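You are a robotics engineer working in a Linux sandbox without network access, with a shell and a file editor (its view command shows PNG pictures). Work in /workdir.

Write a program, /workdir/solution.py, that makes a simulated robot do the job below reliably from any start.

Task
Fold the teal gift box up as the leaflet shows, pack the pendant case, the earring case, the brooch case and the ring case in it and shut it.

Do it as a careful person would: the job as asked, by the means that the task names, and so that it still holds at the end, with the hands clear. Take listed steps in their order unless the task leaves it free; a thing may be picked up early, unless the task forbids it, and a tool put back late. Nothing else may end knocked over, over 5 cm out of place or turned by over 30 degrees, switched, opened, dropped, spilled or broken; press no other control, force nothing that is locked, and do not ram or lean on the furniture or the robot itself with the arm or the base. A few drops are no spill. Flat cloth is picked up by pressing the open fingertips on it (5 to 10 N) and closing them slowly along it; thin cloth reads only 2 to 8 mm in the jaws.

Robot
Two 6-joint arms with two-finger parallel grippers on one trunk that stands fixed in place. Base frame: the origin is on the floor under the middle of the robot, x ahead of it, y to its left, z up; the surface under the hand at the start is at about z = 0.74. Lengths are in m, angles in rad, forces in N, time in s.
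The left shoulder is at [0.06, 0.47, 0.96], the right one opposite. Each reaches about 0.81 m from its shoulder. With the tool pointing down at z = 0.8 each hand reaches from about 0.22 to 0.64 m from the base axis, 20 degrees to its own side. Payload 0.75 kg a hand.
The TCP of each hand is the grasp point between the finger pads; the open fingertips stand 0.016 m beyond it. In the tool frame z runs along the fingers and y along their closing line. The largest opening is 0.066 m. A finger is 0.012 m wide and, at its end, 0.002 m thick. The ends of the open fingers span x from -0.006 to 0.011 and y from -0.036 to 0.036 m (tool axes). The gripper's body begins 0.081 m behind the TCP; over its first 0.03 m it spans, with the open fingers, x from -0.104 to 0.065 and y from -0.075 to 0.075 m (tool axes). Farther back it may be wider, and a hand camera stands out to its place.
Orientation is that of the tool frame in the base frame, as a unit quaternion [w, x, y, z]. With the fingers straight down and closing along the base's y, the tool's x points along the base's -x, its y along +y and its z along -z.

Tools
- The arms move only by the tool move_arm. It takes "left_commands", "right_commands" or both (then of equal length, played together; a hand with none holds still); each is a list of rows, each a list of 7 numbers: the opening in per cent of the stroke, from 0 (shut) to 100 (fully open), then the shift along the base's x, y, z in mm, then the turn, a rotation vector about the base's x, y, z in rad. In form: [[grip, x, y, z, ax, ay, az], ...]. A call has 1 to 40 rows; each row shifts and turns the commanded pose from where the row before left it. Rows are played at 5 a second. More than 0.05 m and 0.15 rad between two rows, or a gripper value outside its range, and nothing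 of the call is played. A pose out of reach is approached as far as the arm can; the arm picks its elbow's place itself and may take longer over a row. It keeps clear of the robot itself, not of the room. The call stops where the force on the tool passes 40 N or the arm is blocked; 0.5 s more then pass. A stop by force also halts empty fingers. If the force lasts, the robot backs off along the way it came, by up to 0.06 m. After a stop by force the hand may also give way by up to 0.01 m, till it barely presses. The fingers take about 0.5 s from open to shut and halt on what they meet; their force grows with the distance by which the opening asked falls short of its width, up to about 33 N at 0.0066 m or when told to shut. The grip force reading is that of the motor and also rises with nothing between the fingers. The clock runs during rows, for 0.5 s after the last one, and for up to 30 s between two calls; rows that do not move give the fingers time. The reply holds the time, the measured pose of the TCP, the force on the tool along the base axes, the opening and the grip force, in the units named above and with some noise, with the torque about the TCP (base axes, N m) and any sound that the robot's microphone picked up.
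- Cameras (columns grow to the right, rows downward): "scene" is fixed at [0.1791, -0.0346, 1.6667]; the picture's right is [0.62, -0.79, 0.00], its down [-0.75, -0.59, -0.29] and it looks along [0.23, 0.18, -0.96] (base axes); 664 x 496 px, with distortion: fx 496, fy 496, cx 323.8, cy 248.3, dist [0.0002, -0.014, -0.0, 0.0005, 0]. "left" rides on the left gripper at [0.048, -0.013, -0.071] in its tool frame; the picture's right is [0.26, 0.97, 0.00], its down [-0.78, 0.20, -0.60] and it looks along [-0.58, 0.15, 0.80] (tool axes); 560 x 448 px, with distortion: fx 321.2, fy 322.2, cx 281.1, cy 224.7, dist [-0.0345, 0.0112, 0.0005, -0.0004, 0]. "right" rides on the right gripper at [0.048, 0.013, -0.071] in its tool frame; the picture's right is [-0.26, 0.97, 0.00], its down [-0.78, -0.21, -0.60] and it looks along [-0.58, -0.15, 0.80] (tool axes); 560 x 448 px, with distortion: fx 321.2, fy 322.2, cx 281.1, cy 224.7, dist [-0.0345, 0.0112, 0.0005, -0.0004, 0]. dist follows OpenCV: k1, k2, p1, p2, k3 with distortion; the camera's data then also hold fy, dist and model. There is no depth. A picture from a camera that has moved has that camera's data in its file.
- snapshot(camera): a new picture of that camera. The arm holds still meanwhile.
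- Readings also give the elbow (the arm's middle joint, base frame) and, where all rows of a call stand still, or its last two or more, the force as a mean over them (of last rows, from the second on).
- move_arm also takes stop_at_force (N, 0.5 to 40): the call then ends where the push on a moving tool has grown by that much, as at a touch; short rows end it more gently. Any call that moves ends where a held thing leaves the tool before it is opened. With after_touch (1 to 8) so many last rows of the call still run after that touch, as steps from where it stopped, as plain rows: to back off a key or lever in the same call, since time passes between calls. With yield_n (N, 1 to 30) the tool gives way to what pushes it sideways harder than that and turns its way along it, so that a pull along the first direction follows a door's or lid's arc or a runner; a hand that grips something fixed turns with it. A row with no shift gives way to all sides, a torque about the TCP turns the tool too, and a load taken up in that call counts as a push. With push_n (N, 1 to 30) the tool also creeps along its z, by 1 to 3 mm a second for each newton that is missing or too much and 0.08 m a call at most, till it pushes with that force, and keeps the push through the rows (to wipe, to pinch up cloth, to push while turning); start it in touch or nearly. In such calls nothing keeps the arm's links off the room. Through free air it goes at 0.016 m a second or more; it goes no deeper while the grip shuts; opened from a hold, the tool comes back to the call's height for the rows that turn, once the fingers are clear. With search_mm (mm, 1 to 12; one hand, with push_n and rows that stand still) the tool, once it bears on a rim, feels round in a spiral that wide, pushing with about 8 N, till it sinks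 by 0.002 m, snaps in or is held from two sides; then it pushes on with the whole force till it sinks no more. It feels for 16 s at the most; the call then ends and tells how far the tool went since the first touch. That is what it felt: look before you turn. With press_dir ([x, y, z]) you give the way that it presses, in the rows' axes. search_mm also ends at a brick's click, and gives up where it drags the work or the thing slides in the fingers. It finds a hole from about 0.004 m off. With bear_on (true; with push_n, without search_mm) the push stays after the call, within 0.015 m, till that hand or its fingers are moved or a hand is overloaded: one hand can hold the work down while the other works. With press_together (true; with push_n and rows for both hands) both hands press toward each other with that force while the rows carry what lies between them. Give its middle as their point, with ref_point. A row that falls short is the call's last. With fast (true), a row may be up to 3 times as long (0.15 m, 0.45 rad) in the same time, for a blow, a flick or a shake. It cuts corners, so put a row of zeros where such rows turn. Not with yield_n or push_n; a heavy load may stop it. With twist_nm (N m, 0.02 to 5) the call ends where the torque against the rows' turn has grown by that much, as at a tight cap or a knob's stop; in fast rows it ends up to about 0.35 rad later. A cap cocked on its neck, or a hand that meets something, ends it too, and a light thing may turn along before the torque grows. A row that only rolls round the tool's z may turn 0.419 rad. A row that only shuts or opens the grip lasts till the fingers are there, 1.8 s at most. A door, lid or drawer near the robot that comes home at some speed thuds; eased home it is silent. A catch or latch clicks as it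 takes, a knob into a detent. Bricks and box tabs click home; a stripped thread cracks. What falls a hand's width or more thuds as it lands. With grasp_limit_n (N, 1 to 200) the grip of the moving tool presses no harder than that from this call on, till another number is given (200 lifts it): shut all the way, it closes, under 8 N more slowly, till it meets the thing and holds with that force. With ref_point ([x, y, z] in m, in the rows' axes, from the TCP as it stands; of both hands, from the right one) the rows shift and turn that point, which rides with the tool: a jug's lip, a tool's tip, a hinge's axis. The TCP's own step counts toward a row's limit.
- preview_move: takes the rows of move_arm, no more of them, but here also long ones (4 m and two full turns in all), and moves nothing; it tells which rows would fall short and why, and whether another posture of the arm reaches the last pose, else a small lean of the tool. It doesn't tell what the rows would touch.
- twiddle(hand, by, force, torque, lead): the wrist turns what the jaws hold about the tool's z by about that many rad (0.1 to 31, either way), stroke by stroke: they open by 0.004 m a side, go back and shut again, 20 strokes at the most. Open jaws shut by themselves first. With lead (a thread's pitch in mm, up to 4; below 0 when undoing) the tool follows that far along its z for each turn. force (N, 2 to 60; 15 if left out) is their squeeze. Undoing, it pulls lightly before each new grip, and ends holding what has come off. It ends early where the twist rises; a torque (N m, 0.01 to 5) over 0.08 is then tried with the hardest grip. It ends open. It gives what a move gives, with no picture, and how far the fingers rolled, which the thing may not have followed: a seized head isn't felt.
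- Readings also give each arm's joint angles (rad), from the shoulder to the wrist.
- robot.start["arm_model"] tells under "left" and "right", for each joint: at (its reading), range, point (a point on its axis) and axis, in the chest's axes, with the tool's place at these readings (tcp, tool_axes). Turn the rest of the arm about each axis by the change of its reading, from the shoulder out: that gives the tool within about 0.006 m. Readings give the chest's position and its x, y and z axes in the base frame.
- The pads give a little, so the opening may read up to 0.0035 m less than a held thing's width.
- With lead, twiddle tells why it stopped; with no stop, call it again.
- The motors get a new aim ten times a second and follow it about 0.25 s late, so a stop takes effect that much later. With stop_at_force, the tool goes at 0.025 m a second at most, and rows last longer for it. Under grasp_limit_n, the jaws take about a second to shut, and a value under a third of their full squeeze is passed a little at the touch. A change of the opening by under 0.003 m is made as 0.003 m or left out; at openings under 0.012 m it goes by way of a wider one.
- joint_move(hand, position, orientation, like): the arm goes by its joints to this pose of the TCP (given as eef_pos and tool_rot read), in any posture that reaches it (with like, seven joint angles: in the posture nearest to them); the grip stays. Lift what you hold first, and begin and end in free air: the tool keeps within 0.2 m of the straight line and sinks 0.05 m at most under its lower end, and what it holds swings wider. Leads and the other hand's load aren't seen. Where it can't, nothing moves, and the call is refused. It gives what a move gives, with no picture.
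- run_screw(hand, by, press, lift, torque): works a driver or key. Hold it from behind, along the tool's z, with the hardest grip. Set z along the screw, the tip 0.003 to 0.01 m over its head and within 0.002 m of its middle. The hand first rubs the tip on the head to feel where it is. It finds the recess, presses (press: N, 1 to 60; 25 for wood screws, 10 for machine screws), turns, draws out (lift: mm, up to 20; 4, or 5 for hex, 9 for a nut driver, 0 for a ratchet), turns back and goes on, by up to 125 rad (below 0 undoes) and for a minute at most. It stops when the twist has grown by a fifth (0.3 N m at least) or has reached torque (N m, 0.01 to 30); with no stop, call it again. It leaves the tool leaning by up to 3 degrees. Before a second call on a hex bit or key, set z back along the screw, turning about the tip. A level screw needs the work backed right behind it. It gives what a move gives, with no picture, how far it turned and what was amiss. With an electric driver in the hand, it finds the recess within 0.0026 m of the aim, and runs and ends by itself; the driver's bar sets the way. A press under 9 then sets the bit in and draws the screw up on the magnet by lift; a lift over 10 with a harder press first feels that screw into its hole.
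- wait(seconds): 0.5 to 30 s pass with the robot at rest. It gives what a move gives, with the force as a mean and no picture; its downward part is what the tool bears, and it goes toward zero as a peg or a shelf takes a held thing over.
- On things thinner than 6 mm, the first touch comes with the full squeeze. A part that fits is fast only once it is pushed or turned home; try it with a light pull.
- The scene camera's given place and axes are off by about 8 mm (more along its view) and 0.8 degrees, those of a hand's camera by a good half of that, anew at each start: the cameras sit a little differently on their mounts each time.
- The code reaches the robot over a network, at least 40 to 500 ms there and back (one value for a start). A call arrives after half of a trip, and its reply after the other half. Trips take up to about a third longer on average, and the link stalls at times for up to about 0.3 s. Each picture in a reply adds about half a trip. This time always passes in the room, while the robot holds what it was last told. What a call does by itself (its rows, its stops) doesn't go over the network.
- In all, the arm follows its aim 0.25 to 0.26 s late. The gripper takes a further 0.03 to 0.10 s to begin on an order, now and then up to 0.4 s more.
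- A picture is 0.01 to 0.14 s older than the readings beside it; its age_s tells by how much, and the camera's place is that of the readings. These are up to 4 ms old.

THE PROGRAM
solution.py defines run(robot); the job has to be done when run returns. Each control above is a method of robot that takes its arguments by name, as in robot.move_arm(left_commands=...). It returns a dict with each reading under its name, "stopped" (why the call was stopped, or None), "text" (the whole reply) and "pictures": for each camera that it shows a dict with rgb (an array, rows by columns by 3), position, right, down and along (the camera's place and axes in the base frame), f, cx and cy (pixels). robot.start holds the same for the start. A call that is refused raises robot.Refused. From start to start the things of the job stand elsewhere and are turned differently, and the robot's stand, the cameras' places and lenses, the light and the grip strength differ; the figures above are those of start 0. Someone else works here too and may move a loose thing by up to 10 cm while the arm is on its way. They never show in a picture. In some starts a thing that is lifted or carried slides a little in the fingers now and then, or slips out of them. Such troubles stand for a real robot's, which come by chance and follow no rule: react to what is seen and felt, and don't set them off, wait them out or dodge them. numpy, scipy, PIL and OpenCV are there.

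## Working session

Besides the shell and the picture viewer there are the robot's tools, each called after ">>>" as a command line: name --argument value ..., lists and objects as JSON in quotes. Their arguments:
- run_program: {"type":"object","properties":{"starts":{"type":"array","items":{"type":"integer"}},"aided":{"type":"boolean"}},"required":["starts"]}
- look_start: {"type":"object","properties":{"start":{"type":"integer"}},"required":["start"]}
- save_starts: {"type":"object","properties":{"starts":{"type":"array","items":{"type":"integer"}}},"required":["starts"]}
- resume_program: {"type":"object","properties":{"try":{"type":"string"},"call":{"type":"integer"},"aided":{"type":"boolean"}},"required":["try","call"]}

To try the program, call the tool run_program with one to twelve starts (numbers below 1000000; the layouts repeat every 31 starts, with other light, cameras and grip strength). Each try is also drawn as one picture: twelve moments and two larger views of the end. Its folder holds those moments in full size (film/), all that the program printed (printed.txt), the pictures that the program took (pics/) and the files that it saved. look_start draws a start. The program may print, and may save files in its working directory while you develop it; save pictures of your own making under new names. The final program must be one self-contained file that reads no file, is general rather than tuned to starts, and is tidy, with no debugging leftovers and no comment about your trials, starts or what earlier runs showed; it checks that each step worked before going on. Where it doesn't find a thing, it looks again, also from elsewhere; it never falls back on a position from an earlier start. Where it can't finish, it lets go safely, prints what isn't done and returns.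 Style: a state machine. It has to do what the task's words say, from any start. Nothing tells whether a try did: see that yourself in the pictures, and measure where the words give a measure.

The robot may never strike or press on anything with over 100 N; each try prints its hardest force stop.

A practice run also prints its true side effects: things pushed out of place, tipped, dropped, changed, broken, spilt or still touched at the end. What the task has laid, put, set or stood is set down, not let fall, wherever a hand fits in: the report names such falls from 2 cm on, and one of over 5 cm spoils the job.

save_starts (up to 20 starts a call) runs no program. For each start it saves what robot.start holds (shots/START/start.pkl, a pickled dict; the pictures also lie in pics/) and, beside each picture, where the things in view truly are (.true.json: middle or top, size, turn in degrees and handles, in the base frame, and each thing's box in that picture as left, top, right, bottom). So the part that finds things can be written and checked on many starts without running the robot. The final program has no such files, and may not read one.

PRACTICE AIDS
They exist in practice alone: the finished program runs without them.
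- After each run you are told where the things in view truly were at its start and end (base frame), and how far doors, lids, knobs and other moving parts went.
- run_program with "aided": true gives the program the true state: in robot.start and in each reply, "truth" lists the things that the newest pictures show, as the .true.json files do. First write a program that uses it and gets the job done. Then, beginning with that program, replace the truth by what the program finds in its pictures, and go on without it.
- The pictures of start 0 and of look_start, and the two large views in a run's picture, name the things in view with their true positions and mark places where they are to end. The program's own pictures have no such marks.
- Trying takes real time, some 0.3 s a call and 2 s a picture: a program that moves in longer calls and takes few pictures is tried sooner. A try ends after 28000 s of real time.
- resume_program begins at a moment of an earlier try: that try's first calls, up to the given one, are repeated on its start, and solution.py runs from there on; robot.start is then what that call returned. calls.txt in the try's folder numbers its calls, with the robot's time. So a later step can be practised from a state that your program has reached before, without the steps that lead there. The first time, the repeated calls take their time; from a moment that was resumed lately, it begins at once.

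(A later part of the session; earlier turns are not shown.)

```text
truly, parts that move: teal gift box back wall turns from 90 (shut) to 0 (open) degrees: -0 at the start, -0.7 to 90.6 on the way, 87.9 at the end; teal gift box right side turns from 90 (shut) to 0 (open) degrees: 0 at the start, 0 to 142.7 on the way, 89.6 at the end; teal gift box right front ear turns from 90 (shut) to 0 (open) degrees: -0 at the start, -18.7 to 148.9 on the way, 89.5 at the end; teal gift box right back ear turns from 90 (shut) to 0 (open) degrees: 0 at the start, -18.7 to 149.9 on the way, 89.4 at the end; teal gift box front wall turns from 90 (shut) to 0 (open) degrees: -0 at the start, -1.7 to 90.7 on the way, 89.2 at the end; teal gift box left side turns from 90 (shut) to 0 (open) degrees: 0 at the start, 0 to 147.3 on the way, 89.6 at the end; teal gift box wall top turns from 90 (shut) to 0 (open) degrees: -0 at the start, -0.1 to 92.5 on the way, 91 at the end; teal gift box left back ear turns from 90 (shut) to 0 (open) degrees: 0 at the start, -25.7 to 149.7 on the way, 89.3 at the end
The box is folded, packed and shut.

start 36: the program ran to its end; ended at 1582 s after 635 calls; force stops 0; side effects: none; picture: runs/070_start36/film.png
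truly, at the start (base frame, m): teal gift box middle [0.387, 0.282, 0.741], turned -70.0 degrees; pendant case middle [0.378, -0.1, 0.752], turned 4.0 degrees; teal gift box inside top [0.388, 0.283, 0.743], turned -70.0 degrees; earring case middle [0.46, -0.1, 0.752], turned -6.0 degrees; brooch case middle [0.378, -0.02, 0.752], turned -3.0 degrees; ring case middle [0.46, -0.02, 0.752], turned 8.0 degrees; order tray middle [0.418, -0.06, 0.744], turned 0.0 degrees; teal gift box back wall middle [0.468, 0.312, 0.741], turned to -0.0 degrees (shut 90.0, open 0.0); teal gift box right side middle [0.423, 0.182, 0.741], turned to 0.0 degrees (shut 90.0, open 0.0); teal gift box front wall middle [0.305, 0.253, 0.741], turned to -0.0 degrees (shut 90.0, open 0.0); teal gift box right back ear middle [0.504, 0.212, 0.741], turned to 0.0 degrees (shut 90.0, open 0.0); teal gift box wall top middle [0.283, 0.245, 0.741], turned to -0.0 degrees (shut 90.0, open 0.0); teal gift box right front ear middle [0.34, 0.152, 0.741], turned to -0.0 degrees (shut 90.0, open 0.0); teal gift box left side middle [0.35, 0.383, 0.741], turned to 0.0 degrees (shut 90.0, open 0.0); teal gift box inner wall middle [0.261, 0.237, 0.741], turned to 0.0 degrees (shut 90.0, open 0.0); teal gift box left back ear middle [0.431, 0.412, 0.741], turned to 0.0 degrees (shut 90.0, open 0.0)
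truly, at the end (base frame, m): teal gift box middle [0.349, 0.185, 0.741], turned -83.0 degrees; pendant case middle [0.339, 0.149, 0.751], turned -84.0 degrees; teal gift box inside top [0.351, 0.186, 0.743], turned -83.0 degrees; earring case middle [0.323, 0.212, 0.751], turned -82.0 degrees; brooch case middle [0.371, 0.218, 0.751], turned -82.0 degrees; ring case middle [0.46, -0.02, 0.752], turned 8.0 degrees; teal gift box left side middle [0.339, 0.272, 0.762], turned to 89.0 degrees (shut 90.0, open 0.0); teal gift box left back ear middle [0.405, 0.257, 0.762], turned to 87.3 degrees (shut 90.0, open 0.0); teal gift box left lid wing middle [0.491, 0.284, 0.802], turned to 95.5 degrees (shut 90.0, open 0.0); polishing cloth middle [0.458, -0.297, 0.756], its own corners [[0.374, -0.263, 0.741], [0.354, -0.345, 0.742], [0.524, -0.295, 0.741], [0.495, -0.172, 0.741]], 32% lying open; teal gift box wall top middle [0.286, 0.178, 0.782], turned to 83.7 degrees (shut 90.0, open 0.0); teal gift box inner wall middle [0.29, 0.178, 0.763], turned to 95.2 degrees (shut 90.0, open 0.0); teal gift box front wall middle [0.283, 0.177, 0.762], turned to 89.3 degrees (shut 90.0, open 0.0); teal gift box back wall middle [0.433, 0.196, 0.751], turned to 27.2 degrees (shut 90.0, open 0.0); teal gift box lid middle [0.505, 0.204, 0.788], turned to 0.1 degrees (shut 90.0, open 0.0); folded work t-shirt middle [0.422, 0.691, 0.769], turned -89.0 degrees
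truly, parts that move: teal gift box back wall turns from 90 (shut) to 0 (open) degrees: -0 at the start, -0.9 to 27.2 on the way, 27.2 at the end; teal gift box right side turns from 90 (shut) to 0 (open) degrees: 0 at the start, 0 to 143.7 on the way, 88.6 at the end; teal gift box front wall turns from 90 (shut) to 0 (open) degrees: -0 at the start, -2.5 to 90.7 on the way, 89.3 at the end; teal gift box right back ear turns from 90 (shut) to 0 (open) degrees: 0 at the start, -21.5 to 150 on the way, 87.3 at the end; teal gift box wall top turns from 90 (shut) to 0 (open) degrees: -0 at the start, -0.1 to 83.7 on the way, 83.7 at the end; teal gift box right front ear turns from 90 (shut) to 0 (open) degrees: -0 at the start, -21.5 to 148.4 on the way, 89.5 at the end; teal gift box left side turns from 90 (shut) to 0 (open) degrees: 0 at the start, 0 to 144.8 on the way, 89 at the end; teal gift box inner wall turns from 90 (shut) to 0 (open) degrees: 0 at the start, -0.7 to 121.9 on the way, 95.2 at the end
Not done: packing the ring case, shutting the lid (no hand finds a way to pack the ring case).

start 37: the program ran to its end; ended at 1742 s after 715 calls; force stops 0; side effects: none; picture: runs/070_start37/film.png
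truly, at the start (base frame, m): teal gift box middle [0.305, 0.177, 0.741], turned -91.0 degrees; pendant case middle [0.272, -0.146, 0.752], turned 12.0 degrees; teal gift box inside top [0.306, 0.177, 0.743], turned -91.0 degrees; earring case middle [0.353, -0.135, 0.752], turned 2.0 degrees; brooch case middle [0.26, -0.067, 0.752], turned 5.0 degrees; ring case middle [0.342, -0.056, 0.752], turned 16.0 degrees; teal gift box right side middle [0.302, 0.071, 0.741], turned to 0.0 degrees (shut 90.0, open 0.0); teal gift box back wall middle [0.391, 0.176, 0.741], turned to -0.0 degrees (shut 90.0, open 0.0); teal gift box right back ear middle [0.388, 0.069, 0.741], turned to 0.0 degrees (shut 90.0, open 0.0); teal gift box front wall middle [0.218, 0.179, 0.741], turned to -0.0 degrees (shut 90.0, open 0.0); teal gift box right front ear middle [0.214, 0.073, 0.741], turned to -0.0 degrees (shut 90.0, open 0.0); teal gift box lid middle [0.473, 0.174, 0.741], turned to -0.0 degrees (shut 90.0, open 0.0); teal gift box right lid wing middle [0.473, 0.077, 0.741], turned to 0.0 degrees (shut 90.0, open 0.0); teal gift box wall top middle [0.194, 0.18, 0.741], turned to -0.0 degrees (shut 90.0, open 0.0); teal gift box left side middle [0.307, 0.284, 0.741], turned to 0.0 degrees (shut 90.0, open 0.0); teal gift box left back ear middle [0.393, 0.282, 0.741], turned to 0.0 degrees (shut 90.0, open 0.0)
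truly, at the end (base frame, m): teal gift box middle [0.356, 0.113, 0.741], turned -36.0 degrees; teal gift box inside top [0.357, 0.114, 0.743], turned -36.0 degrees; polishing cloth middle [0.408, -0.347, 0.756], its own corners [[0.324, -0.313, 0.741], [0.304, -0.395, 0.742], [0.474, -0.345, 0.741], [0.445, -0.222, 0.741]], 32% lying open; teal gift box left back ear middle [0.341, 0.201, 0.762], turned to 89.3 degrees (shut 90.0, open 0.0); folded work t-shirt middle [0.372, 0.641, 0.769], turned -89.0 degrees; folded work t-shirt middle [0.378, 0.633, 0.749], turned -91.0 degrees; teal gift box left lid wing middle [0.293, 0.164, 0.765], turned to 93.4 degrees (shut 90.0, open 0.0); teal gift box back wall middle [0.395, 0.167, 0.762], turned to 87.0 degrees (shut 90.0, open 0.0); teal gift box left side middle [0.286, 0.164, 0.762], turned to 89.5 degrees (shut 90.0, open 0.0); teal gift box lid middle [0.36, 0.118, 0.779], turned to 94.9 degrees (shut 90.0, open 0.0); order tray middle [0.309, -0.112, 0.744], turned 6.0 degrees; teal gift box wall top middle [0.318, 0.061, 0.782], turned to 89.8 degrees (shut 90.0, open 0.0); teal gift box lid flap middle [0.323, 0.068, 0.762], turned to 84.5 degrees (shut 90.0, open 0.0); teal gift box inner wall middle [0.321, 0.064, 0.762], turned to 89.2 degrees (shut 90.0, open 0.0); teal gift box right lid wing middle [0.424, 0.069, 0.765], turned to 96.8 degrees (shut 90.0, open 0.0); teal gift box front wall middle [0.316, 0.059, 0.762], turned to 89.2 degrees (shut 90.0, open 0.0)
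truly, parts that move: teal gift box right side turns from 90 (shut) to 0 (open) degrees: 0 at the start, 0 to 144.1 on the way, 89.5 at the end; teal gift box back wall turns from 90 (shut) to 0 (open) degrees: -0 at the start, -0.3 to 90.6 on the way, 87 at the end; teal gift box right back ear turns from 90 (shut) to 0 (open) degrees: 0 at the start, -22.6 to 149.8 on the way, 89.3 at the end; teal gift box front wall turns from 90 (shut) to 0 (open) degrees: -0 at the start, -0.6 to 90.8 on the way, 89.2 at the end; teal gift box right front ear turns from 90 (shut) to 0 (open) degrees: -0 at the start, -22.6 to 141.6 on the way, 89.5 at the end; teal gift box lid turns from 90 (shut) to 0 (open) degrees: -0 at the start, -2.8 to 94.9 on the way, 94.9 at the end; teal gift box right lid wing turns from 90 (shut) to 0 (open) degrees: 0 at the start, 0 to 166.7 on the way, 96.8 at the end; teal gift box wall top turns from 90 (shut) to 0 (open) degrees: -0 at the start, -0.4 to 90.1 on the way, 89.8 at the end
The box is folded, packed and shut.

start 7: the program ran to its end; ended at 650 s after 237 calls; force stops 3, the hardest at 44 N; side effects: none; picture: runs/070_start7/film.png
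truly, at the start (base frame, m): teal gift box middle [0.387, 0.136, 0.741], turned -75.0 degrees; pendant case middle [0.421, -0.133, 0.752], turned 131.0 degrees; teal gift box inside top [0.389, 0.137, 0.743], turned -75.0 degrees; earring case middle [0.371, -0.068, 0.752], turned 121.0 degrees; brooch case middle [0.358, -0.182, 0.752], turned 124.0 degrees; ring case middle [0.308, -0.117, 0.752], turned 135.0 degrees; order tray middle [0.365, -0.126, 0.744], turned 127.0 degrees; teal gift box right front ear middle [0.33, 0.011, 0.741], turned to -0.0 degrees (shut 90.0, open 0.0); teal gift box right side middle [0.415, 0.033, 0.741], turned to 0.0 degrees (shut 90.0, open 0.0); teal gift box front wall middle [0.304, 0.114, 0.741], turned to -0.0 degrees (shut 90.0, open 0.0); teal gift box wall top middle [0.281, 0.108, 0.741], turned to -0.0 degrees (shut 90.0, open 0.0); teal gift box inner wall middle [0.259, 0.102, 0.741], turned to 0.0 degrees (shut 90.0, open 0.0); teal gift box right back ear middle [0.498, 0.056, 0.741], turned to 0.0 degrees (shut 90.0, open 0.0); teal gift box left front ear middle [0.275, 0.216, 0.741], turned to -0.0 degrees (shut 90.0, open 0.0); teal gift box left side middle [0.36, 0.239, 0.741], turned to 0.0 degrees (shut 90.0, open 0.0); teal gift box back wall middle [0.471, 0.159, 0.741], turned to -0.0 degrees (shut 90.0, open 0.0)
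truly, at the end (base frame, m): teal gift box middle [0.395, 0.147, 0.742], turned -110.0 degrees; pendant case middle [0.421, -0.134, 0.752], turned 131.0 degrees; teal gift box inside top [0.397, 0.147, 0.743], turned -110.0 degrees; earring case middle [0.371, -0.069, 0.752], turned 121.0 degrees; brooch case middle [0.357, -0.183, 0.752], turned 124.0 degrees; ring case middle [0.308, -0.118, 0.752], turned 135.0 degrees; polishing cloth middle [0.458, -0.397, 0.756], its own corners [[0.374, -0.363, 0.741], [0.354, -0.445, 0.742], [0.524, -0.395, 0.741], [0.495, -0.272, 0.741]], 32% lying open; teal gift box left front ear middle [0.357, 0.231, 0.765], turned to 86.8 degrees (shut 90.0, open 0.0); folded work t-shirt middle [0.422, 0.591, 0.769], turned -89.0 degrees; folded work t-shirt middle [0.428, 0.583, 0.749], turned -91.0 degrees; teal gift box left side middle [0.426, 0.232, 0.761], turned to 80.9 degrees (shut 90.0, open 0.0); teal gift box inner wall middle [0.27, 0.193, 0.742], turned to -0.0 degrees (shut 90.0, open 0.0); teal gift box wall top middle [0.292, 0.185, 0.742], turned to 0.9 degrees (shut 90.0, open 0.0); teal gift box front wall middle [0.314, 0.177, 0.742], turned to -0.1 degrees (shut 90.0, open 0.0); teal gift box left back ear middle [0.479, 0.188, 0.765], turned to 86.1 degrees (shut 90.0, open 0.0); teal gift box right front ear middle [0.31, 0.109, 0.765], turned to 83.0 degrees (shut 90.0, open 0.0)
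truly, parts that move: teal gift box right front ear turns from 90 (shut) to 0 (open) degrees: -0 at the start, -21.2 to 142.5 on the way, 83 at the end; teal gift box right side turns from 90 (shut) to 0 (open) degrees: 0 at the start, 0 to 143.6 on the way, 80.8 at the end; teal gift box front wall turns from 90 (shut) to 0 (open) degrees: -0 at the start, -0.1 to 0.9 on the way, -0.1 at the end; teal gift box wall top turns from 90 (shut) to 0 (open) degrees: -0 at the start, -0 to 0.9 on the way, 0.9 at the end; teal gift box inner wall turns from 90 (shut) to 0 (open) degrees: 0 at the start, 0 to 0 on the way, -0 at the end; teal gift box right back ear turns from 90 (shut) to 0 (open) degrees: 0 at the start, -21.2 to 147.8 on the way, 86.3 at the end; teal gift box left front ear turns from 90 (shut) to 0 (open) degrees: -0 at the start, -6.7 to 150.4 on the way, 86.8 at the end; teal gift box left side turns from 90 (shut) to 0 (open) degrees: 0 at the start, 0 to 139.3 on the way, 80.9 at the end
Not done: folding the box, packing the pendant case, packing the earring case, packing the brooch case, packing the ring case, shutting the lid (it did not work to lift the inner).

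start 8: the program ran to its end; ended at 303 s after 116 calls; force stops 0; side effects: none; picture: runs/070_start8/film.png
truly, at the start (base frame, m): teal gift box middle [0.439, 0.128, 0.741], turned -56.0 degrees; pendant case middle [0.464, -0.211, 0.752], turned 92.0 degrees; teal gift box inside top [0.44, 0.128, 0.743], turned -56.0 degrees; earring case middle [0.466, -0.129, 0.752], turned 82.0 degrees; brooch case middle [0.384, -0.209, 0.752], turned 85.0 degrees; ring case middle [0.386, -0.127, 0.752], turned 96.0 degrees; teal gift box front wall middle [0.367, 0.079, 0.741], turned to -0.0 degrees (shut 90.0, open 0.0); teal gift box wall top middle [0.347, 0.066, 0.741], turned to -0.0 degrees (shut 90.0, open 0.0); teal gift box inner wall middle [0.328, 0.054, 0.741], turned to 0.0 degrees (shut 90.0, open 0.0); teal gift box left front ear middle [0.307, 0.167, 0.741], turned to -0.0 degrees (shut 90.0, open 0.0); teal gift box left side middle [0.38, 0.216, 0.741], turned to 0.0 degrees (shut 90.0, open 0.0); teal gift box right front ear middle [0.425, -0.01, 0.741], turned to -0.0 degrees (shut 90.0, open 0.0); teal gift box right side middle [0.498, 0.039, 0.741], turned to 0.0 degrees (shut 90.0, open 0.0); order tray middle [0.425, -0.17, 0.744], turned 88.0 degrees; teal gift box back wall middle [0.511, 0.176, 0.741], turned to -0.0 degrees (shut 90.0, open 0.0); teal gift box left back ear middle [0.452, 0.264, 0.741], turned to 0.0 degrees (shut 90.0, open 0.0)
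truly, at the end (base frame, m): teal gift box middle [0.439, 0.128, 0.741], turned -56.0 degrees; pendant case middle [0.464, -0.211, 0.752], turned 92.0 degrees; teal gift box inside top [0.44, 0.128, 0.743], turned -56.0 degrees; earring case middle [0.466, -0.129, 0.752], turned 82.0 degrees; brooch case middle [0.384, -0.209, 0.752], turned 85.0 degrees; ring case middle [0.386, -0.127, 0.752], turned 96.0 degrees; teal gift box left back ear middle [0.452, 0.264, 0.741], turned to 0.0 degrees (shut 90.0, open 0.0); folded work t-shirt middle [0.522, 0.541, 0.769], turned -89.0 degrees; teal gift box left side middle [0.38, 0.216, 0.741], turned to 0.0 degrees (shut 90.0, open 0.0); folded work t-shirt middle [0.528, 0.533, 0.749], turned -91.0 degrees; polishing cloth middle [0.558, -0.447, 0.756], its own corners [[0.474, -0.413, 0.741], [0.454, -0.495, 0.742], [0.624, -0.445, 0.741], [0.595, -0.322, 0.741]], 32% lying open; teal gift box left lid wing middle [0.527, 0.303, 0.741], turned to 0.0 degrees (shut 90.0, open 0.0); teal gift box left front ear middle [0.307, 0.167, 0.741], turned to -0.0 degrees (shut 90.0, open 0.0); order tray middle [0.425, -0.17, 0.744], turned 88.0 degrees; teal gift box back wall middle [0.511, 0.176, 0.741], turned to -0.0 degrees (shut 90.0, open 0.0); teal gift box lid middle [0.579, 0.221, 0.741], turned to -0.0 degrees (shut 90.0, open 0.0)
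truly, parts that move: teal gift box front wall turns from 90 (shut) to 0 (open) degrees: -0 at the start, -0 to -0 on the way, -0 at the end; teal gift box wall top turns from 90 (shut) to 0 (open) degrees: -0 at the start, -0 to -0 on the way, -0 at the end; teal gift box inner wall turns from 90 (shut) to 0 (open) degrees: 0 at the start, 0 to 0 on the way, 0 at the end; teal gift box left front ear turns from 90 (shut) to 0 (open) degrees: -0 at the start, -0 to -0 on the way, -0 at the end; teal gift box left side turns from 90 (shut) to 0 (open) degrees: 0 at the start, 0 to 0 on the way, 0 at the end; teal gift box right front ear turns from 90 (shut) to 0 (open) degrees: -0 at the start, -0 to -0 on the way, -0 at the end; teal gift box right side turns from 90 (shut) to 0 (open) degrees: 0 at the start, 0 to 0 on the way, 0 at the end; teal gift box back wall turns from 90 (shut) to 0 (open) degrees: -0 at the start, -0 to -0 on the way, -0 at the end
Not done: folding the box, packing the pendant case, packing the earring case, packing the brooch case, packing the ring case, shutting the lid (the left hand finds no way to [0.4 0.2 0.9]).

start 9: the program ran to its end; ended at 697 s after 248 calls; force stops 0; side effects: none; picture: runs/070_start9/film.png
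truly, at the start (base frame, m): teal gift box middle [0.398, 0.057, 0.741], turned 7.0 degrees; pendant case middle [0.291, -0.178, 0.752], turned -76.0 degrees; teal gift box inside top [0.398, 0.058, 0.743], turned 7.0 degrees; earring case middle [0.305, -0.259, 0.752], turned -86.0 degrees; brooch case middle [0.37, -0.164, 0.752], turned -83.0 degrees; ring case middle [0.384, -0.245, 0.752], turned -72.0 degrees; order tray middle [0.337, -0.21, 0.744], turned -80.0 degrees; polishing cloth middle [0.458, -0.447, 0.756], its own corners [[0.374, -0.413, 0.741], [0.354, -0.495, 0.742], [0.524, -0.445, 0.741], [0.495, -0.322, 0.741]], 32% lying open; teal gift box left side middle [0.293, 0.044, 0.741], turned to 0.0 degrees (shut 90.0, open 0.0); teal gift box left front ear middle [0.303, -0.044, 0.741], turned to -0.0 degrees (shut 90.0, open 0.0); teal gift box left back ear middle [0.283, 0.129, 0.741], turned to 0.0 degrees (shut 90.0, open 0.0); teal gift box front wall middle [0.409, -0.03, 0.741], turned to -0.0 degrees (shut 90.0, open 0.0); teal gift box wall top middle [0.412, -0.053, 0.741], turned to -0.0 degrees (shut 90.0, open 0.0); teal gift box back wall middle [0.388, 0.143, 0.741], turned to -0.0 degrees (shut 90.0, open 0.0); teal gift box inner wall middle [0.414, -0.076, 0.741], turned to 0.0 degrees (shut 90.0, open 0.0); teal gift box left lid wing middle [0.282, 0.214, 0.741], turned to 0.0 degrees (shut 90.0, open 0.0)
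truly, at the end (base frame, m): teal gift box middle [0.389, 0.098, 0.742], turned -57.0 degrees; pendant case middle [0.291, -0.178, 0.752], turned -76.0 degrees; teal gift box inside top [0.39, 0.099, 0.743], turned -57.0 degrees; earring case middle [0.305, -0.259, 0.752], turned -86.0 degrees; brooch case middle [0.37, -0.164, 0.752], turned -83.0 degrees; ring case middle [0.384, -0.245, 0.752], turned -72.0 degrees; polishing cloth middle [0.458, -0.447, 0.756], its own corners [[0.374, -0.413, 0.741], [0.354, -0.495, 0.742], [0.524, -0.445, 0.741], [0.495, -0.322, 0.741]], 32% lying open; folded work t-shirt middle [0.422, 0.541, 0.769], turned -89.0 degrees; folded work t-shirt middle [0.428, 0.533, 0.749], turned -91.0 degrees; order tray middle [0.337, -0.21, 0.744], turned -80.0 degrees; teal gift box left lid wing middle [0.481, 0.271, 0.742], turned to 0.1 degrees (shut 90.0, open 0.0); teal gift box left back ear middle [0.407, 0.189, 0.764], turned to 86.7 degrees (shut 90.0, open 0.0); teal gift box left side middle [0.341, 0.173, 0.762], turned to 82.5 degrees (shut 90.0, open 0.0); teal gift box left front ear middle [0.299, 0.117, 0.765], turned to 86.1 degrees (shut 90.0, open 0.0); teal gift box back wall middle [0.462, 0.144, 0.741], turned to 0.0 degrees (shut 90.0, open 0.0); teal gift box lid middle [0.531, 0.188, 0.742], turned to 0.0 degrees (shut 90.0, open 0.0)
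truly, parts that move: teal gift box left side turns from 90 (shut) to 0 (open) degrees: 0 at the start, 0 to 142.5 on the way, 82.5 at the end; teal gift box left front ear turns from 90 (shut) to 0 (open) degrees: -0 at the start, -18.1 to 150.4 on the way, 86.1 at the end; teal gift box left back ear turns from 90 (shut) to 0 (open) degrees: 0 at the start, -18.1 to 150.8 on the way, 86.7 at the end; teal gift box front wall turns from 90 (shut) to 0 (open) degrees: -0 at the start, -4.1 to 1 on the way, -0.1 at the end; teal gift box wall top turns from 90 (shut) to 0 (open) degrees: -0 at the start, -0.1 to 3.8 on the way, 3.8 at the end; teal gift box back wall turns from 90 (shut) to 0 (open) degrees: -0 at the start, -0.7 to 0.4 on the way, 0 at the end; teal gift box inner wall turns from 90 (shut) to 0 (open) degrees: 0 at the start, -1.1 to 2.4 on the way, -0.8 at the end; teal gift box left lid wing turns from 90 (shut) to 0 (open) degrees: 0 at the start, 0 to 0.1 on the way, 0.1 at the end
Not done: folding the box, packing the pendant case, packing the earring case, packing the brooch case, packing the ring case, shutting the lid (it did not work to lift the inner).

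start 12: the program ran to its end; ended at 435 s after 163 calls; force stops 0; side effects: none; picture: runs/070_start12/film.png
truly, at the start (base frame, m): teal gift box middle [0.38, 0.149, 0.741], turned 180.0 degrees; pendant case middle [0.4, -0.165, 0.752], turned -86.0 degrees; teal gift box inside top [0.38, 0.147, 0.743], turned 180.0 degrees; earring case middle [0.4, -0.247, 0.752], turned -96.0 degrees; brooch case middle [0.48, -0.165, 0.752], turned -93.0 degrees; ring case middle [0.48, -0.247, 0.752], turned -82.0 degrees; order tray middle [0.44, -0.205, 0.744], turned -90.0 degrees; teal gift box lid flap middle [0.378, -0.097, 0.741], turned to 0.0 degrees (shut 90.0, open 0.0); teal gift box lid middle [0.378, -0.02, 0.741], turned to 0.0 degrees (shut 90.0, open 0.0); teal gift box right lid wing middle [0.282, -0.022, 0.741], turned to 0.0 degrees (shut 90.0, open 0.0); teal gift box left lid wing middle [0.475, -0.023, 0.741], turned to 0.0 degrees (shut 90.0, open 0.0); teal gift box right back ear middle [0.273, 0.063, 0.741], turned to 0.0 degrees (shut 90.0, open 0.0); teal gift box back wall middle [0.379, 0.062, 0.741], turned to -0.0 degrees (shut 90.0, open 0.0); teal gift box right side middle [0.273, 0.149, 0.741], turned to 0.0 degrees (shut 90.0, open 0.0); teal gift box left back ear middle [0.485, 0.062, 0.741], turned to 0.0 degrees (shut 90.0, open 0.0); teal gift box right front ear middle [0.274, 0.237, 0.741], turned to -0.0 degrees (shut 90.0, open 0.0)
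truly, at the end (base frame, m): teal gift box middle [0.383, 0.105, 0.741], turned -127.0 degrees; pendant case middle [0.402, -0.167, 0.752], turned -87.0 degrees; teal gift box inside top [0.385, 0.104, 0.743], turned -127.0 degrees; earring case middle [0.401, -0.249, 0.752], turned -97.0 degrees; brooch case middle [0.482, -0.168, 0.752], turned -94.0 degrees; ring case middle [0.481, -0.25, 0.752], turned -83.0 degrees; folded work t-shirt middle [0.472, 0.541, 0.769], turned -89.0 degrees; folded work t-shirt middle [0.478, 0.533, 0.749], turned -91.0 degrees; teal gift box left front ear middle [0.366, 0.23, 0.761], turned to -0.8 degrees (shut 90.0, open 0.0); polishing cloth middle [0.508, -0.447, 0.756], its own corners [[0.424, -0.413, 0.741], [0.404, -0.495, 0.742], [0.574, -0.445, 0.741], [0.545, -0.322, 0.741]], 32% lying open; teal gift box inner wall middle [0.277, 0.185, 0.742], turned to -0.0 degrees (shut 90.0, open 0.0); teal gift box wall top middle [0.295, 0.171, 0.742], turned to -0.0 degrees (shut 90.0, open 0.0); order tray middle [0.441, -0.207, 0.744], turned -91.0 degrees; teal gift box left side middle [0.437, 0.177, 0.761], turned to 82.3 degrees (shut 90.0, open 0.0); teal gift box front wall middle [0.314, 0.157, 0.742], turned to 0.3 degrees (shut 90.0, open 0.0); teal gift box left back ear middle [0.506, 0.125, 0.761], turned to -0.7 degrees (shut 90.0, open 0.0)
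truly, parts that move: teal gift box lid flap turns from 90 (shut) to 0 (open) degrees: 0 at the start, 0 to 0 on the way, -0 at the end; teal gift box lid turns from 90 (shut) to 0 (open) degrees: 0 at the start, -0.1 to 0.1 on the way, -0 at the end; teal gift box right lid wing turns from 90 (shut) to 0 (open) degrees: 0 at the start, 0 to 0.2 on the way, 0.2 at the end; teal gift box left lid wing turns from 90 (shut) to 0 (open) degrees: 0 at the start, 0 to 0.2 on the way, 0.2 at the end; teal gift box right back ear turns from 90 (shut) to 0 (open) degrees: 0 at the start, 0 to 1.4 on the way, 1.1 at the end; teal gift box back wall turns from 90 (shut) to 0 (open) degrees: -0 at the start, -0 to 0.3 on the way, 0 at the end; teal gift box right side turns from 90 (shut) to 0 (open) degrees: 0 at the start, 0 to 17.8 on the way, 17.8 at the end; teal gift box left back ear turns from 90 (shut) to 0 (open) degrees: 0 at the start, -6.6 to 0.1 on the way, -0.7 at the end
Not done: folding the box, packing the pendant case, packing the earring case, packing the brooch case, packing the ring case, shutting the lid (it did not work to fold the left side up).

start 15: the program ran to its end; ended at 1479 s after 596 calls; force stops 1, the hardest at 46 N; side effects: none; picture: runs/070_start15/film.png
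truly, at the start (base frame, m): teal gift box middle [0.412, 0.069, 0.741], turned 32.0 degrees; pendant case middle [0.406, -0.224, 0.752], turned -83.0 degrees; teal gift box inside top [0.411, 0.071, 0.743], turned 32.0 degrees; earring case middle [0.41, -0.306, 0.752], turned -93.0 degrees; brooch case middle [0.486, -0.22, 0.752], turned -90.0 degrees; ring case middle [0.49, -0.302, 0.752], turned -79.0 degrees; teal gift box left side middle [0.321, 0.013, 0.741], turned to 0.0 degrees (shut 90.0, open 0.0); teal gift box back wall middle [0.367, 0.143, 0.741], turned to -0.0 degrees (shut 90.0, open 0.0); teal gift box left back ear middle [0.276, 0.087, 0.741], turned to 0.0 degrees (shut 90.0, open 0.0); order tray middle [0.448, -0.262, 0.744], turned -87.0 degrees; teal gift box front wall middle [0.458, -0.005, 0.741], turned to -0.0 degrees (shut 90.0, open 0.0); teal gift box left front ear middle [0.368, -0.062, 0.741], turned to -0.0 degrees (shut 90.0, open 0.0); teal gift box lid middle [0.324, 0.212, 0.741], turned to 0.0 degrees (shut 90.0, open 0.0); teal gift box left lid wing middle [0.24, 0.164, 0.741], turned to 0.0 degrees (shut 90.0, open 0.0); teal gift box wall top middle [0.47, -0.025, 0.741], turned to -0.0 degrees (shut 90.0, open 0.0); teal gift box right side middle [0.503, 0.125, 0.741], turned to 0.0 degrees (shut 90.0, open 0.0)
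truly, at the end (base frame, m): teal gift box middle [0.375, 0.135, 0.742], turned -84.0 degrees; pendant case middle [0.406, -0.224, 0.752], turned -83.0 degrees; teal gift box inside top [0.377, 0.136, 0.743], turned -84.0 degrees; earring case middle [0.41, -0.306, 0.752], turned -93.0 degrees; brooch case middle [0.486, -0.22, 0.752], turned -90.0 degrees; ring case middle [0.49, -0.302, 0.752], turned -79.0 degrees; folded work t-shirt middle [0.422, 0.491, 0.769], turned -89.0 degrees; folded work t-shirt middle [0.428, 0.483, 0.749], turned -91.0 degrees; polishing cloth middle [0.458, -0.497, 0.756], its own corners [[0.374, -0.463, 0.741], [0.354, -0.545, 0.742], [0.524, -0.495, 0.741], [0.495, -0.372, 0.741]], 32% lying open; teal gift box left side middle [0.366, 0.222, 0.762], turned to 88.6 degrees (shut 90.0, open 0.0); order tray middle [0.448, -0.262, 0.744], turned -87.0 degrees; teal gift box left front ear middle [0.306, 0.191, 0.762], turned to 89.5 degrees (shut 90.0, open 0.0); teal gift box left back ear middle [0.433, 0.206, 0.762], turned to 84.8 degrees (shut 90.0, open 0.0); teal gift box wall top middle [0.312, 0.129, 0.782], turned to 79.3 degrees (shut 90.0, open 0.0); teal gift box left lid wing middle [0.537, 0.234, 0.756], turned to 94.1 degrees (shut 90.0, open 0.0); teal gift box inner wall middle [0.316, 0.129, 0.763], turned to 99.5 degrees (shut 90.0, open 0.0)
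truly, parts that move: teal gift box left side turns from 90 (shut) to 0 (open) degrees: 0 at the start, 0 to 142.8 on the way, 88.6 at the end; teal gift box back wall turns from 90 (shut) to 0 (open) degrees: -0 at the start, -0.6 to 2.1 on the way, -0.2 at the end; teal gift box left back ear turns from 90 (shut) to 0 (open) degrees: 0 at the start, -18.8 to 149.9 on the way, 84.8 at the end; teal gift box front wall turns from 90 (shut) to 0 (open) degrees: -0 at the start, -2.8 to 91.2 on the way, 89.3 at the end; teal gift box left front ear turns from 90 (shut) to 0 (open) degrees: -0 at the start, -18.8 to 146.6 on the way, 89.5 at the end; teal gift box lid turns from 90 (shut) to 0 (open) degrees: 0 at the start, -0.3 to 0.4 on the way, -0.2 at the end; teal gift box left lid wing turns from 90 (shut) to 0 (open) degrees: 0 at the start, 0 to 162.2 on the way, 94.1 at the end; teal gift box wall top turns from 90 (shut) to 0 (open) degrees: -0 at the start, -0.1 to 81.2 on the way, 79.3 at the end
Not done: folding the box, packing the pendant case, packing the earring case, packing the brooch case, packing the ring case, shutting the lid (the box is not to be seen).

start 26: the program ran to its end; ended at 1014 s after 425 calls; force stops 1, the hardest at 40 N; side effects: none; picture: runs/070_start26/film.png
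truly, at the start (base frame, m): teal gift box middle [0.353, 0.188, 0.741], turned -70.0 degrees; pendant case middle [0.444, -0.025, 0.752], turned -77.0 degrees; teal gift box inside top [0.355, 0.189, 0.743], turned -70.0 degrees; earring case middle [0.457, -0.106, 0.752], turned -87.0 degrees; brooch case middle [0.523, -0.012, 0.752], turned -84.0 degrees; ring case middle [0.536, -0.093, 0.752], turned -73.0 degrees; teal gift box back wall middle [0.435, 0.218, 0.741], turned to -0.0 degrees (shut 90.0, open 0.0); teal gift box left side middle [0.317, 0.288, 0.741], turned to 0.0 degrees (shut 90.0, open 0.0); teal gift box front wall middle [0.272, 0.158, 0.741], turned to -0.0 degrees (shut 90.0, open 0.0); teal gift box right side middle [0.39, 0.088, 0.741], turned to 0.0 degrees (shut 90.0, open 0.0); teal gift box left back ear middle [0.398, 0.317, 0.741], turned to 0.0 degrees (shut 90.0, open 0.0); teal gift box right back ear middle [0.471, 0.118, 0.741], turned to 0.0 degrees (shut 90.0, open 0.0); teal gift box wall top middle [0.25, 0.15, 0.741], turned to -0.0 degrees (shut 90.0, open 0.0); teal gift box lid middle [0.511, 0.246, 0.741], turned to -0.0 degrees (shut 90.0, open 0.0); teal gift box left front ear middle [0.234, 0.257, 0.741], turned to -0.0 degrees (shut 90.0, open 0.0); teal gift box inner wall middle [0.228, 0.142, 0.741], turned to 0.0 degrees (shut 90.0, open 0.0)
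truly, at the end (base frame, m): teal gift box middle [0.36, 0.171, 0.742], turned -49.0 degrees; teal gift box inside top [0.361, 0.172, 0.743], turned -49.0 degrees; brooch case middle [0.523, -0.012, 0.752], turned -84.0 degrees; teal gift box left lid wing middle [0.425, 0.355, 0.747], turned to 20.5 degrees (shut 90.0, open 0.0); teal gift box left back ear middle [0.366, 0.262, 0.762], turned to 86.1 degrees (shut 90.0, open 0.0); polishing cloth middle [0.458, -0.347, 0.756], its own corners [[0.374, -0.313, 0.741], [0.354, -0.395, 0.742], [0.524, -0.345, 0.741], [0.495, -0.222, 0.741]], 32% lying open; teal gift box left side middle [0.303, 0.236, 0.762], turned to 88.6 degrees (shut 90.0, open 0.0); teal gift box lid middle [0.486, 0.282, 0.742], turned to 0.0 degrees (shut 90.0, open 0.0); teal gift box back wall middle [0.425, 0.228, 0.742], turned to -0.0 degrees (shut 90.0, open 0.0); teal gift box lid flap middle [0.544, 0.332, 0.746], turned to 17.6 degrees (shut 90.0, open 0.0); folded work t-shirt middle [0.424, 0.656, 0.769], turned -90.0 degrees; folded work t-shirt middle [0.43, 0.647, 0.749], turned -93.0 degrees; teal gift box wall top middle [0.312, 0.129, 0.782], turned to 82.8 degrees (shut 90.0, open 0.0); teal gift box right back ear middle [0.451, 0.165, 0.762], turned to 87.1 degrees (shut 90.0, open 0.0); teal gift box front wall middle [0.31, 0.126, 0.762], turned to 89.3 degrees (shut 90.0, open 0.0); teal gift box right lid wing middle [0.552, 0.211, 0.746], turned to 16.1 degrees (shut 90.0, open 0.0)
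truly, parts that move: teal gift box back wall turns from 90 (shut) to 0 (open) degrees: -0 at the start, -0.5 to 0.3 on the way, -0 at the end; teal gift box left side turns from 90 (shut) to 0 (open) degrees: 0 at the start, 0 to 144.9 on the way, 88.6 at the end; teal gift box front wall turns from 90 (shut) to 0 (open) degrees: -0 at the start, -1.6 to 90.7 on the way, 89.3 at the end; teal gift box right side turns from 90 (shut) to 0 (open) degrees: 0 at the start, 0 to 146.9 on the way, 88.5 at the end; teal gift box left back ear turns from 90 (shut) to 0 (open) degrees: 0 at the start, -19.5 to 151 on the way, 86.1 at the end; teal gift box right back ear turns from 90 (shut) to 0 (open) degrees: 0 at the start, -29.4 to 152.5 on the way, 87.1 at the end; teal gift box wall top turns from 90 (shut) to 0 (open) degrees: -0 at the start, -0.1 to 83 on the way, 82.8 at the end; teal gift box lid turns from 90 (shut) to 0 (open) degrees: -0 at the start, -0.3 to 0.4 on the way, 0 at the end
Not done: folding the box, packing the pendant case, packing the earring case, packing the brooch case, packing the ring case, shutting the lid (the flap of the box is not to be seen).

start 28: the program ran to its end; ended at 302 s after 113 calls; force stops 0; side effects: none; picture: runs/070_start28/film.png
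truly, at the start (base frame, m): teal gift box middle [0.427, 0.132, 0.741], turned -65.0 degrees; pendant case middle [0.609, -0.148, 0.752], turned 93.0 degrees; teal gift box inside top [0.429, 0.133, 0.743], turned -65.0 degrees; earring case middle [0.611, -0.066, 0.752], turned 83.0 degrees; brooch case middle [0.529, -0.146, 0.752], turned 86.0 degrees; ring case middle [0.531, -0.064, 0.752], turned 97.0 degrees; teal gift box front wall middle [0.349, 0.096, 0.741], turned to -0.0 degrees (shut 90.0, open 0.0); teal gift box wall top middle [0.327, 0.086, 0.741], turned to -0.0 degrees (shut 90.0, open 0.0); teal gift box inner wall middle [0.307, 0.076, 0.741], turned to -0.0 degrees (shut 90.0, open 0.0); teal gift box left front ear middle [0.303, 0.192, 0.741], turned to -0.0 degrees (shut 90.0, open 0.0); teal gift box left side middle [0.382, 0.229, 0.741], turned to 0.0 degrees (shut 90.0, open 0.0); teal gift box right front ear middle [0.392, -0.001, 0.741], turned to -0.0 degrees (shut 90.0, open 0.0); teal gift box right side middle [0.472, 0.035, 0.741], turned to 0.0 degrees (shut 90.0, open 0.0); teal gift box back wall middle [0.506, 0.169, 0.741], turned to -0.0 degrees (shut 90.0, open 0.0); teal gift box left back ear middle [0.461, 0.265, 0.741], turned to 0.0 degrees (shut 90.0, open 0.0); teal gift box right back ear middle [0.55, 0.072, 0.741], turned to 0.0 degrees (shut 90.0, open 0.0)
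truly, at the end (base frame, m): teal gift box middle [0.427, 0.132, 0.741], turned -65.0 degrees; pendant case middle [0.609, -0.148, 0.752], turned 93.0 degrees; teal gift box inside top [0.429, 0.133, 0.743], turned -65.0 degrees; earring case middle [0.611, -0.066, 0.752], turned 83.0 degrees; brooch case middle [0.529, -0.146, 0.752], turned 86.0 degrees; ring case middle [0.531, -0.064, 0.752], turned 97.0 degrees; teal gift box left side middle [0.382, 0.229, 0.741], turned to 0.0 degrees (shut 90.0, open 0.0); teal gift box left back ear middle [0.461, 0.265, 0.741], turned to 0.0 degrees (shut 90.0, open 0.0); teal gift box left front ear middle [0.303, 0.192, 0.741], turned to -0.0 degrees (shut 90.0, open 0.0); polishing cloth middle [0.558, -0.397, 0.756], its own corners [[0.474, -0.363, 0.741], [0.454, -0.445, 0.742], [0.624, -0.395, 0.741], [0.595, -0.272, 0.741]], 32% lying open; folded work t-shirt middle [0.522, 0.591, 0.769], turned -89.0 degrees; folded work t-shirt middle [0.528, 0.583, 0.749], turned -91.0 degrees; teal gift box left lid wing middle [0.541, 0.292, 0.741], turned to 0.0 degrees (shut 90.0, open 0.0); teal gift box back wall middle [0.506, 0.169, 0.741], turned to -0.0 degrees (shut 90.0, open 0.0); teal gift box front wall middle [0.349, 0.096, 0.741], turned to -0.0 degrees (shut 90.0, open 0.0); teal gift box wall top middle [0.327, 0.086, 0.741], turned to -0.0 degrees (shut 90.0, open 0.0)
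truly, parts that move: teal gift box front wall turns from 90 (shut) to 0 (open) degrees: -0 at the start, -0 to -0 on the way, -0 at the end; teal gift box wall top turns from 90 (shut) to 0 (open) degrees: -0 at the start, -0 to -0 on the way, -0 at the end; teal gift box inner wall turns from 90 (shut) to 0 (open) degrees: -0 at the start, -0 to -0 on the way, -0 at the end; teal gift box left front ear turns from 90 (shut) to 0 (open) degrees: -0 at the start, -0 to -0 on the way, -0 at the end; teal gift box left side turns from 90 (shut) to 0 (open) degrees: 0 at the start, 0 to 0 on the way, 0 at the end; teal gift box right front ear turns from 90 (shut) to 0 (open) degrees: -0 at the start, -0 to -0 on the way, -0 at the end; teal gift box right side turns from 90 (shut) to 0 (open) degrees: 0 at the start, 0 to 0 on the way, 0 at the end; teal gift box back wall turns from 90 (shut) to 0 (open) degrees: -0 at the start, -0 to -0 on the way, -0 at the end
Not done: folding the box, packing the pendant case, packing the earring case, packing the brooch case, packing the ring case, shutting the lid (the left hand finds no way to [0.4 0.2 0.9]).
```

```bash
cd /workdir; cat L LG; for s in 8 28 12 7 9 31; do echo "== $s"; grep -E "TROUBLE|GIVE|END|Trace|Error" runs/070_start$s/log.txt | cut -c1-170; done; for s in 8 28; do grep -E "PLAN" runs/070_start$s/log.txt | head -3 | cut -c1-200; done
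```

```text
#!/bin/bash
# L [from] [to] [run-glob]: full log of the last run, short lines
d=$(ls -d /workdir/runs/${3:-*} | tail -1)
awk -v a=${1:-0} -v b=${2:-9999} '{n=($1=="!")?$2+0:$1+0} (n>=a && n<=b) || $1=="END" || $1 !~ /^[0-9!]/' $d/log.txt | grep -v "== choose" | sed -E 's/ T [0-9]+ [-0-9]+ 74[12]//; s/ +/ /g' | cut -c1-${W:-170}
#!/bin/bash
# LG [run-glob] [from] [to]: condensed log
d=$(ls -d /workdir/runs/${1:-*} | tail -1)
awk -v a=${2:-0} -v b=${3:-9999} '($1+0>=a && $1+0<=b) || $1=="END" || $1 !~ /^[0-9!]/' $d/log.txt | grep -vE "== choose| case " | grep -vE "^ *[0-9]+   ([fh] |grip|both)" | grep -vE "look . ok [0-9/]+ [0-9.]+ B [-0-9]+ [-0-9]+ y[-0-9.]+   \|[^O]*$" | cut -c1-200
== 8
 24 TROUBLE the left hand finds no way to [0.4 0.2 0.9]
 53 TROUBLE the left hand finds no way to [0.4 0.2 0.9]
 82 TROUBLE the left hand finds no way to [0.4 0.2 0.9]
111 GIVE UP the left hand finds no way to [0.4 0.2 0.9]
END 116 {} ['the left hand finds no way to [0.4 0.2 0.9]', 'the left hand finds no way to [0.4 0.2 0.9]', 'the left hand finds no way to [0.4 0.2 0.9]', 'the left hand fi
== 28
 21 TROUBLE the left hand finds no way to [0.4 0.2 0.9]
 50 TROUBLE the left hand finds no way to [0.4 0.2 0.9]
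 79 TROUBLE the left hand finds no way to [0.4 0.2 0.9]
108 GIVE UP the left hand finds no way to [0.4 0.2 0.9]
END 113 {} ['the left hand finds no way to [0.4 0.2 0.9]', 'the left hand finds no way to [0.4 0.2 0.9]', 'the left hand finds no way to [0.4 0.2 0.9]', 'the left hand fi
== 12
131 TROUBLE the box has moved
158 GIVE UP it did not work to fold the left side up
END 163 {'fold the left side up': 4, 'fold the right side up': 2} ['the box has moved', 'it did not work to fold the left side up'] Ls 82 Rs 18? LF -1 RF 0? LB -1 RB 1? f
== 7
212 TROUBLE the left hand was stopped: stopped in row 14 (left hand): the force on the tool passed its limit at 42 N (the readings are from after the stop); the commanded
224 TROUBLE the left hand was stopped: stopped in row 15 (left hand): the force on the tool passed its limit at 44 N (the readings are from after the stop); the commanded
232 GIVE UP it did not work to lift the inner
END 237 {'lift the inner': 4} ['the left hand was stopped: stopped in row 14 (left hand): the force on the tool passed its limit at 42 N (the readings are from after the 
== 9
243 GIVE UP it did not work to lift the inner
END 248 {'fold the right side up': 2, 'lift the inner': 4} ['it did not work to lift the inner'] Ls 82 Rs 83? LF 86 RF 86? LB 87 RB 86? fr -0? top 4? in -1? bk 0 lid 0 Lw
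== 31
 62 TROUBLE the left hand was stopped: stopped in row 15 (left hand): the force on the tool passed its limit at 40 N (the readings are from after the stop); the commanded
253 GIVE UP it did not work to lift the inner
END 258 {'fold the left side up': 2, 'lift the right side': 2, 'lift the inner': 4} ['the left hand was stopped: stopped in row 15 (left hand): the force on the tool pass
```

```bash
cd /workdir; for s in 7 9 31; do echo "== $s"; awk '/PLAN.*lift the inner/{c++} c==1 && /lift the inner/ && !/\[ *[0-9]+\.[0-9] /{p=1} p' runs/070_start$s/log.txt | head -16 | cut -c1-210; done
```

```text
== 7
== 9
205 PLAN 0s lift the inner left 0.32 [0.0, 0.0, -1.0] [] 2 [387.   88.2 -55.7]
207  look s ok 358/408 0.97 B 372 58 y-65.8   | T 370 58 742 y-66 t0 fr 0? top -0? in 0? Ls 83 Rs 83? LF 86 RF 86? 
207 PLAN 0s lift the inner left 0.32 [0.0, 0.0, -1.0] [] 2 [387.1  88.2 -55.8]
209  look l ok 68/70 0.99 B 373 59 y-65.9   | T 370 58 742 y-66 t0 fr 0 top -0 in 0 Ls 83 Rs 83? LF 86 RF 86 
210   f [-3, 1, 1] l [-88   0  25] miss [-1.7 -0.1  2.9] F [1 0 1] w 30.1 | T 370 58 742 y-66 t0 fr 0 top -0 in 0 Ls 83 Rs 83? LF 86 RF 86
211   grip 15 l [-88   0  23] miss [-1.4 -0.2  1.1] F [2 1 5] w 2.1 | T 369 59 741 y-66 t0 fr 0 top -0 in 0 Ls 88 Rs 83? LF 86 RF 86
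213   grip 200 l [-108    8   23] miss [-1.4 -1.2  0.1] F [ 3  1 -2] w 30.1 | T 381 88 742 y-56 t0 fr 0 top -0 in 0 Ls 83 Rs 83? LF 86 RF 86
216  look l ok 183/199 0.98 B 385 88 y-56.0   | T 381 88 742 y-56 t0 fr 0 top -0 in 0 Ls 83 Rs 83 LF 86 RF 86 
216 == choose t=606 cpu=38 wall=21:32:24
216 PLAN 0s lift the inner left 0.39 [0.015, 0.0, -1.0] []  
218  look l ok 104/107 0.99 B 384 87 y-55.8   | T 381 88 742 y-56 t0 fr 0 top -0 in 0 Ls 83 Rs 83 LF 86 RF 86 
219   f [-2, 1, 0] l [ -17 -128    3] miss [-1.8 -5.   2.6] F [ 0 -3 26] w 62.6 | T 380 87 741 y-56 t0 fr -0 top 0 in 0 Ls 83 Rs 83 LF 86 RF 86
220   grip 12 l [ -17 -126    3] miss [-1.7 -2.6  2.8] F [ 0 -1 25] w 54.9 | T 380 86 742 y-56 t0 fr -0 top 1 in 0 Ls 83 Rs 83 LF 86 RF 86
221   f [-2, 1, 50] l [ -18 -116   11] miss [-2.6  1.  -4.9] F [-4  3 10] w 22.0 | T 379 85 742 y-57 t0 fr -0 top 3 in -1 Ls 83 Rs 83 LF 86 RF 86
222   grip 200 l [ -19 -120   11] miss [-3.7 -3.4 -5.2] F [-4 -1 15] w 23.4 | T 375 84 742 y-57 t0 fr -0 top 3 in -1 Ls 83 Rs 83 LF 86 RF 86
223   f [-2, 1, 50] l [ -19 -125   46] miss [-4.4 -2.9 -2.9] F [ 2 -1 -3] w 65.8 | T 383 88 742 y-57 t0 fr -0 top 3 in -1 Ls 83 Rs 83 LF 86 RF 86
== 31
226 PLAN 0s lift the inner left 0.40 [0.0, 0.0, -1.0] []  
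228  look l ok 69/77 0.99 B 389 266 y-38.3   | T 383 265 742 y-39 t0 fr -1 top 0 in 0 Ls 86 Rs 84 LF 87 RF 80 
229   f [1, -2, 0] l [  -1 -125    2] miss [-1.5 -2.3  0.6] F [-4 -3 30] w 59.5 | T 383 265 742 y-39 t0 fr -1 top 0 in 0 Ls 86 Rs 84 LF 87 RF 80
230   grip 12 l [  -2 -129    2] miss [-1.6 -5.9 -0. ] F [-1 -6 26] w 51.2 | T 382 263 742 y-39 t0 fr -0 top 1 in 0 Ls 86 Rs 84 LF 87 RF 80
231   f [1, -2, 50] l [  -2 -120   15] miss [-1.9 -3.2 -1.8] F [-5 -7 16] w 43.4 | T 387 269 742 y-39 t0 fr -0 top 23 in 14 Ls 86 Rs 84 LF 87 RF 80
232   grip 200 l [  -2 -121   16] miss [-2.2 -4.3 -1.6] F [-3  0  4] w 46.5 | T 389 271 742 y-39 t0 fr -0 top 6 in -1 Ls 86 Rs 84 LF 87 RF 80
233   f [1, -2, 50] l [  -1 -122   48] miss [-1.1  0.6 -2.1] F [ 2  1 -4] w 66.0 | T 394 276 742 y-39 t0 fr -0 top 6 in -1 Ls 86 Rs 84 LF 87 RF 80
235  look l ok 53/60 0.97 B 399 277 y-38.8 in 7 ['in 9(20)'] | T 394 276 742 y-39 t0 fr -0 top 6 in -1 Ls 86 Rs 84 LF 87 RF 80 OFF [('top', -3, '6'), ('in', 7, '-1')]
235 == choose t=575 cpu=36 wall=21:32:04
235 PLAN 0s lift the inner left 0.40 [0.0, 0.0, -1.0] []  
237  look l ok 86/87 0.99 B 399 277 y-38.9   | T 394 276 742 y-39 t0 fr -0 top 6 in -1 Ls 86 Rs 84 LF 87 RF 80 OFF [('top', -4, '6'), ('in', 8, '-1')]
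238   f [0, -4, 0] l [  -1 -127    3] miss [-0.5 -3.7  2.5] F [-4 -3 34] w 59.0 | T 394 276 742 y-39 t0 fr -0 top 6 in -1 Ls 86 Rs 84 LF 87 RF 80
239   grip 12 l [  -1 -136    2] miss [ -0.7 -12.9   1.1] F [ -3 -12  23] w 35.9 | T 392 274 742 y-39 t0 fr -1 top 4 in -1 Ls 86 Rs 84 LF 87 RF 80
240   f [0, -4, 50] l [  -1 -120   14] miss [-1.2 -2.1 -2.8] F [-1 -5 15] w 35.6 | T 401 284 741 y-40 t0 fr -0 top 17 in 18 Ls 86 Rs 84 LF 87 RF 80
241   grip 200 l [  -2 -120   15] miss [-1.5 -2.5 -2. ] F [-2 -1  0] w 39.5 | T 401 285 742 y-40 t0 fr -0 top 6 in 3 Ls 86 Rs 84 LF 87 RF 80
242   f [0, -4, 50] l [  -4 -124   47] miss [-3.6  1.3 -2.7] F [-1  0 -3] w 65.8 | T 405 292 742 y-39 t0 fr -1 top 4 in 3 Ls 86 Rs 84 LF 87 RF 80
```

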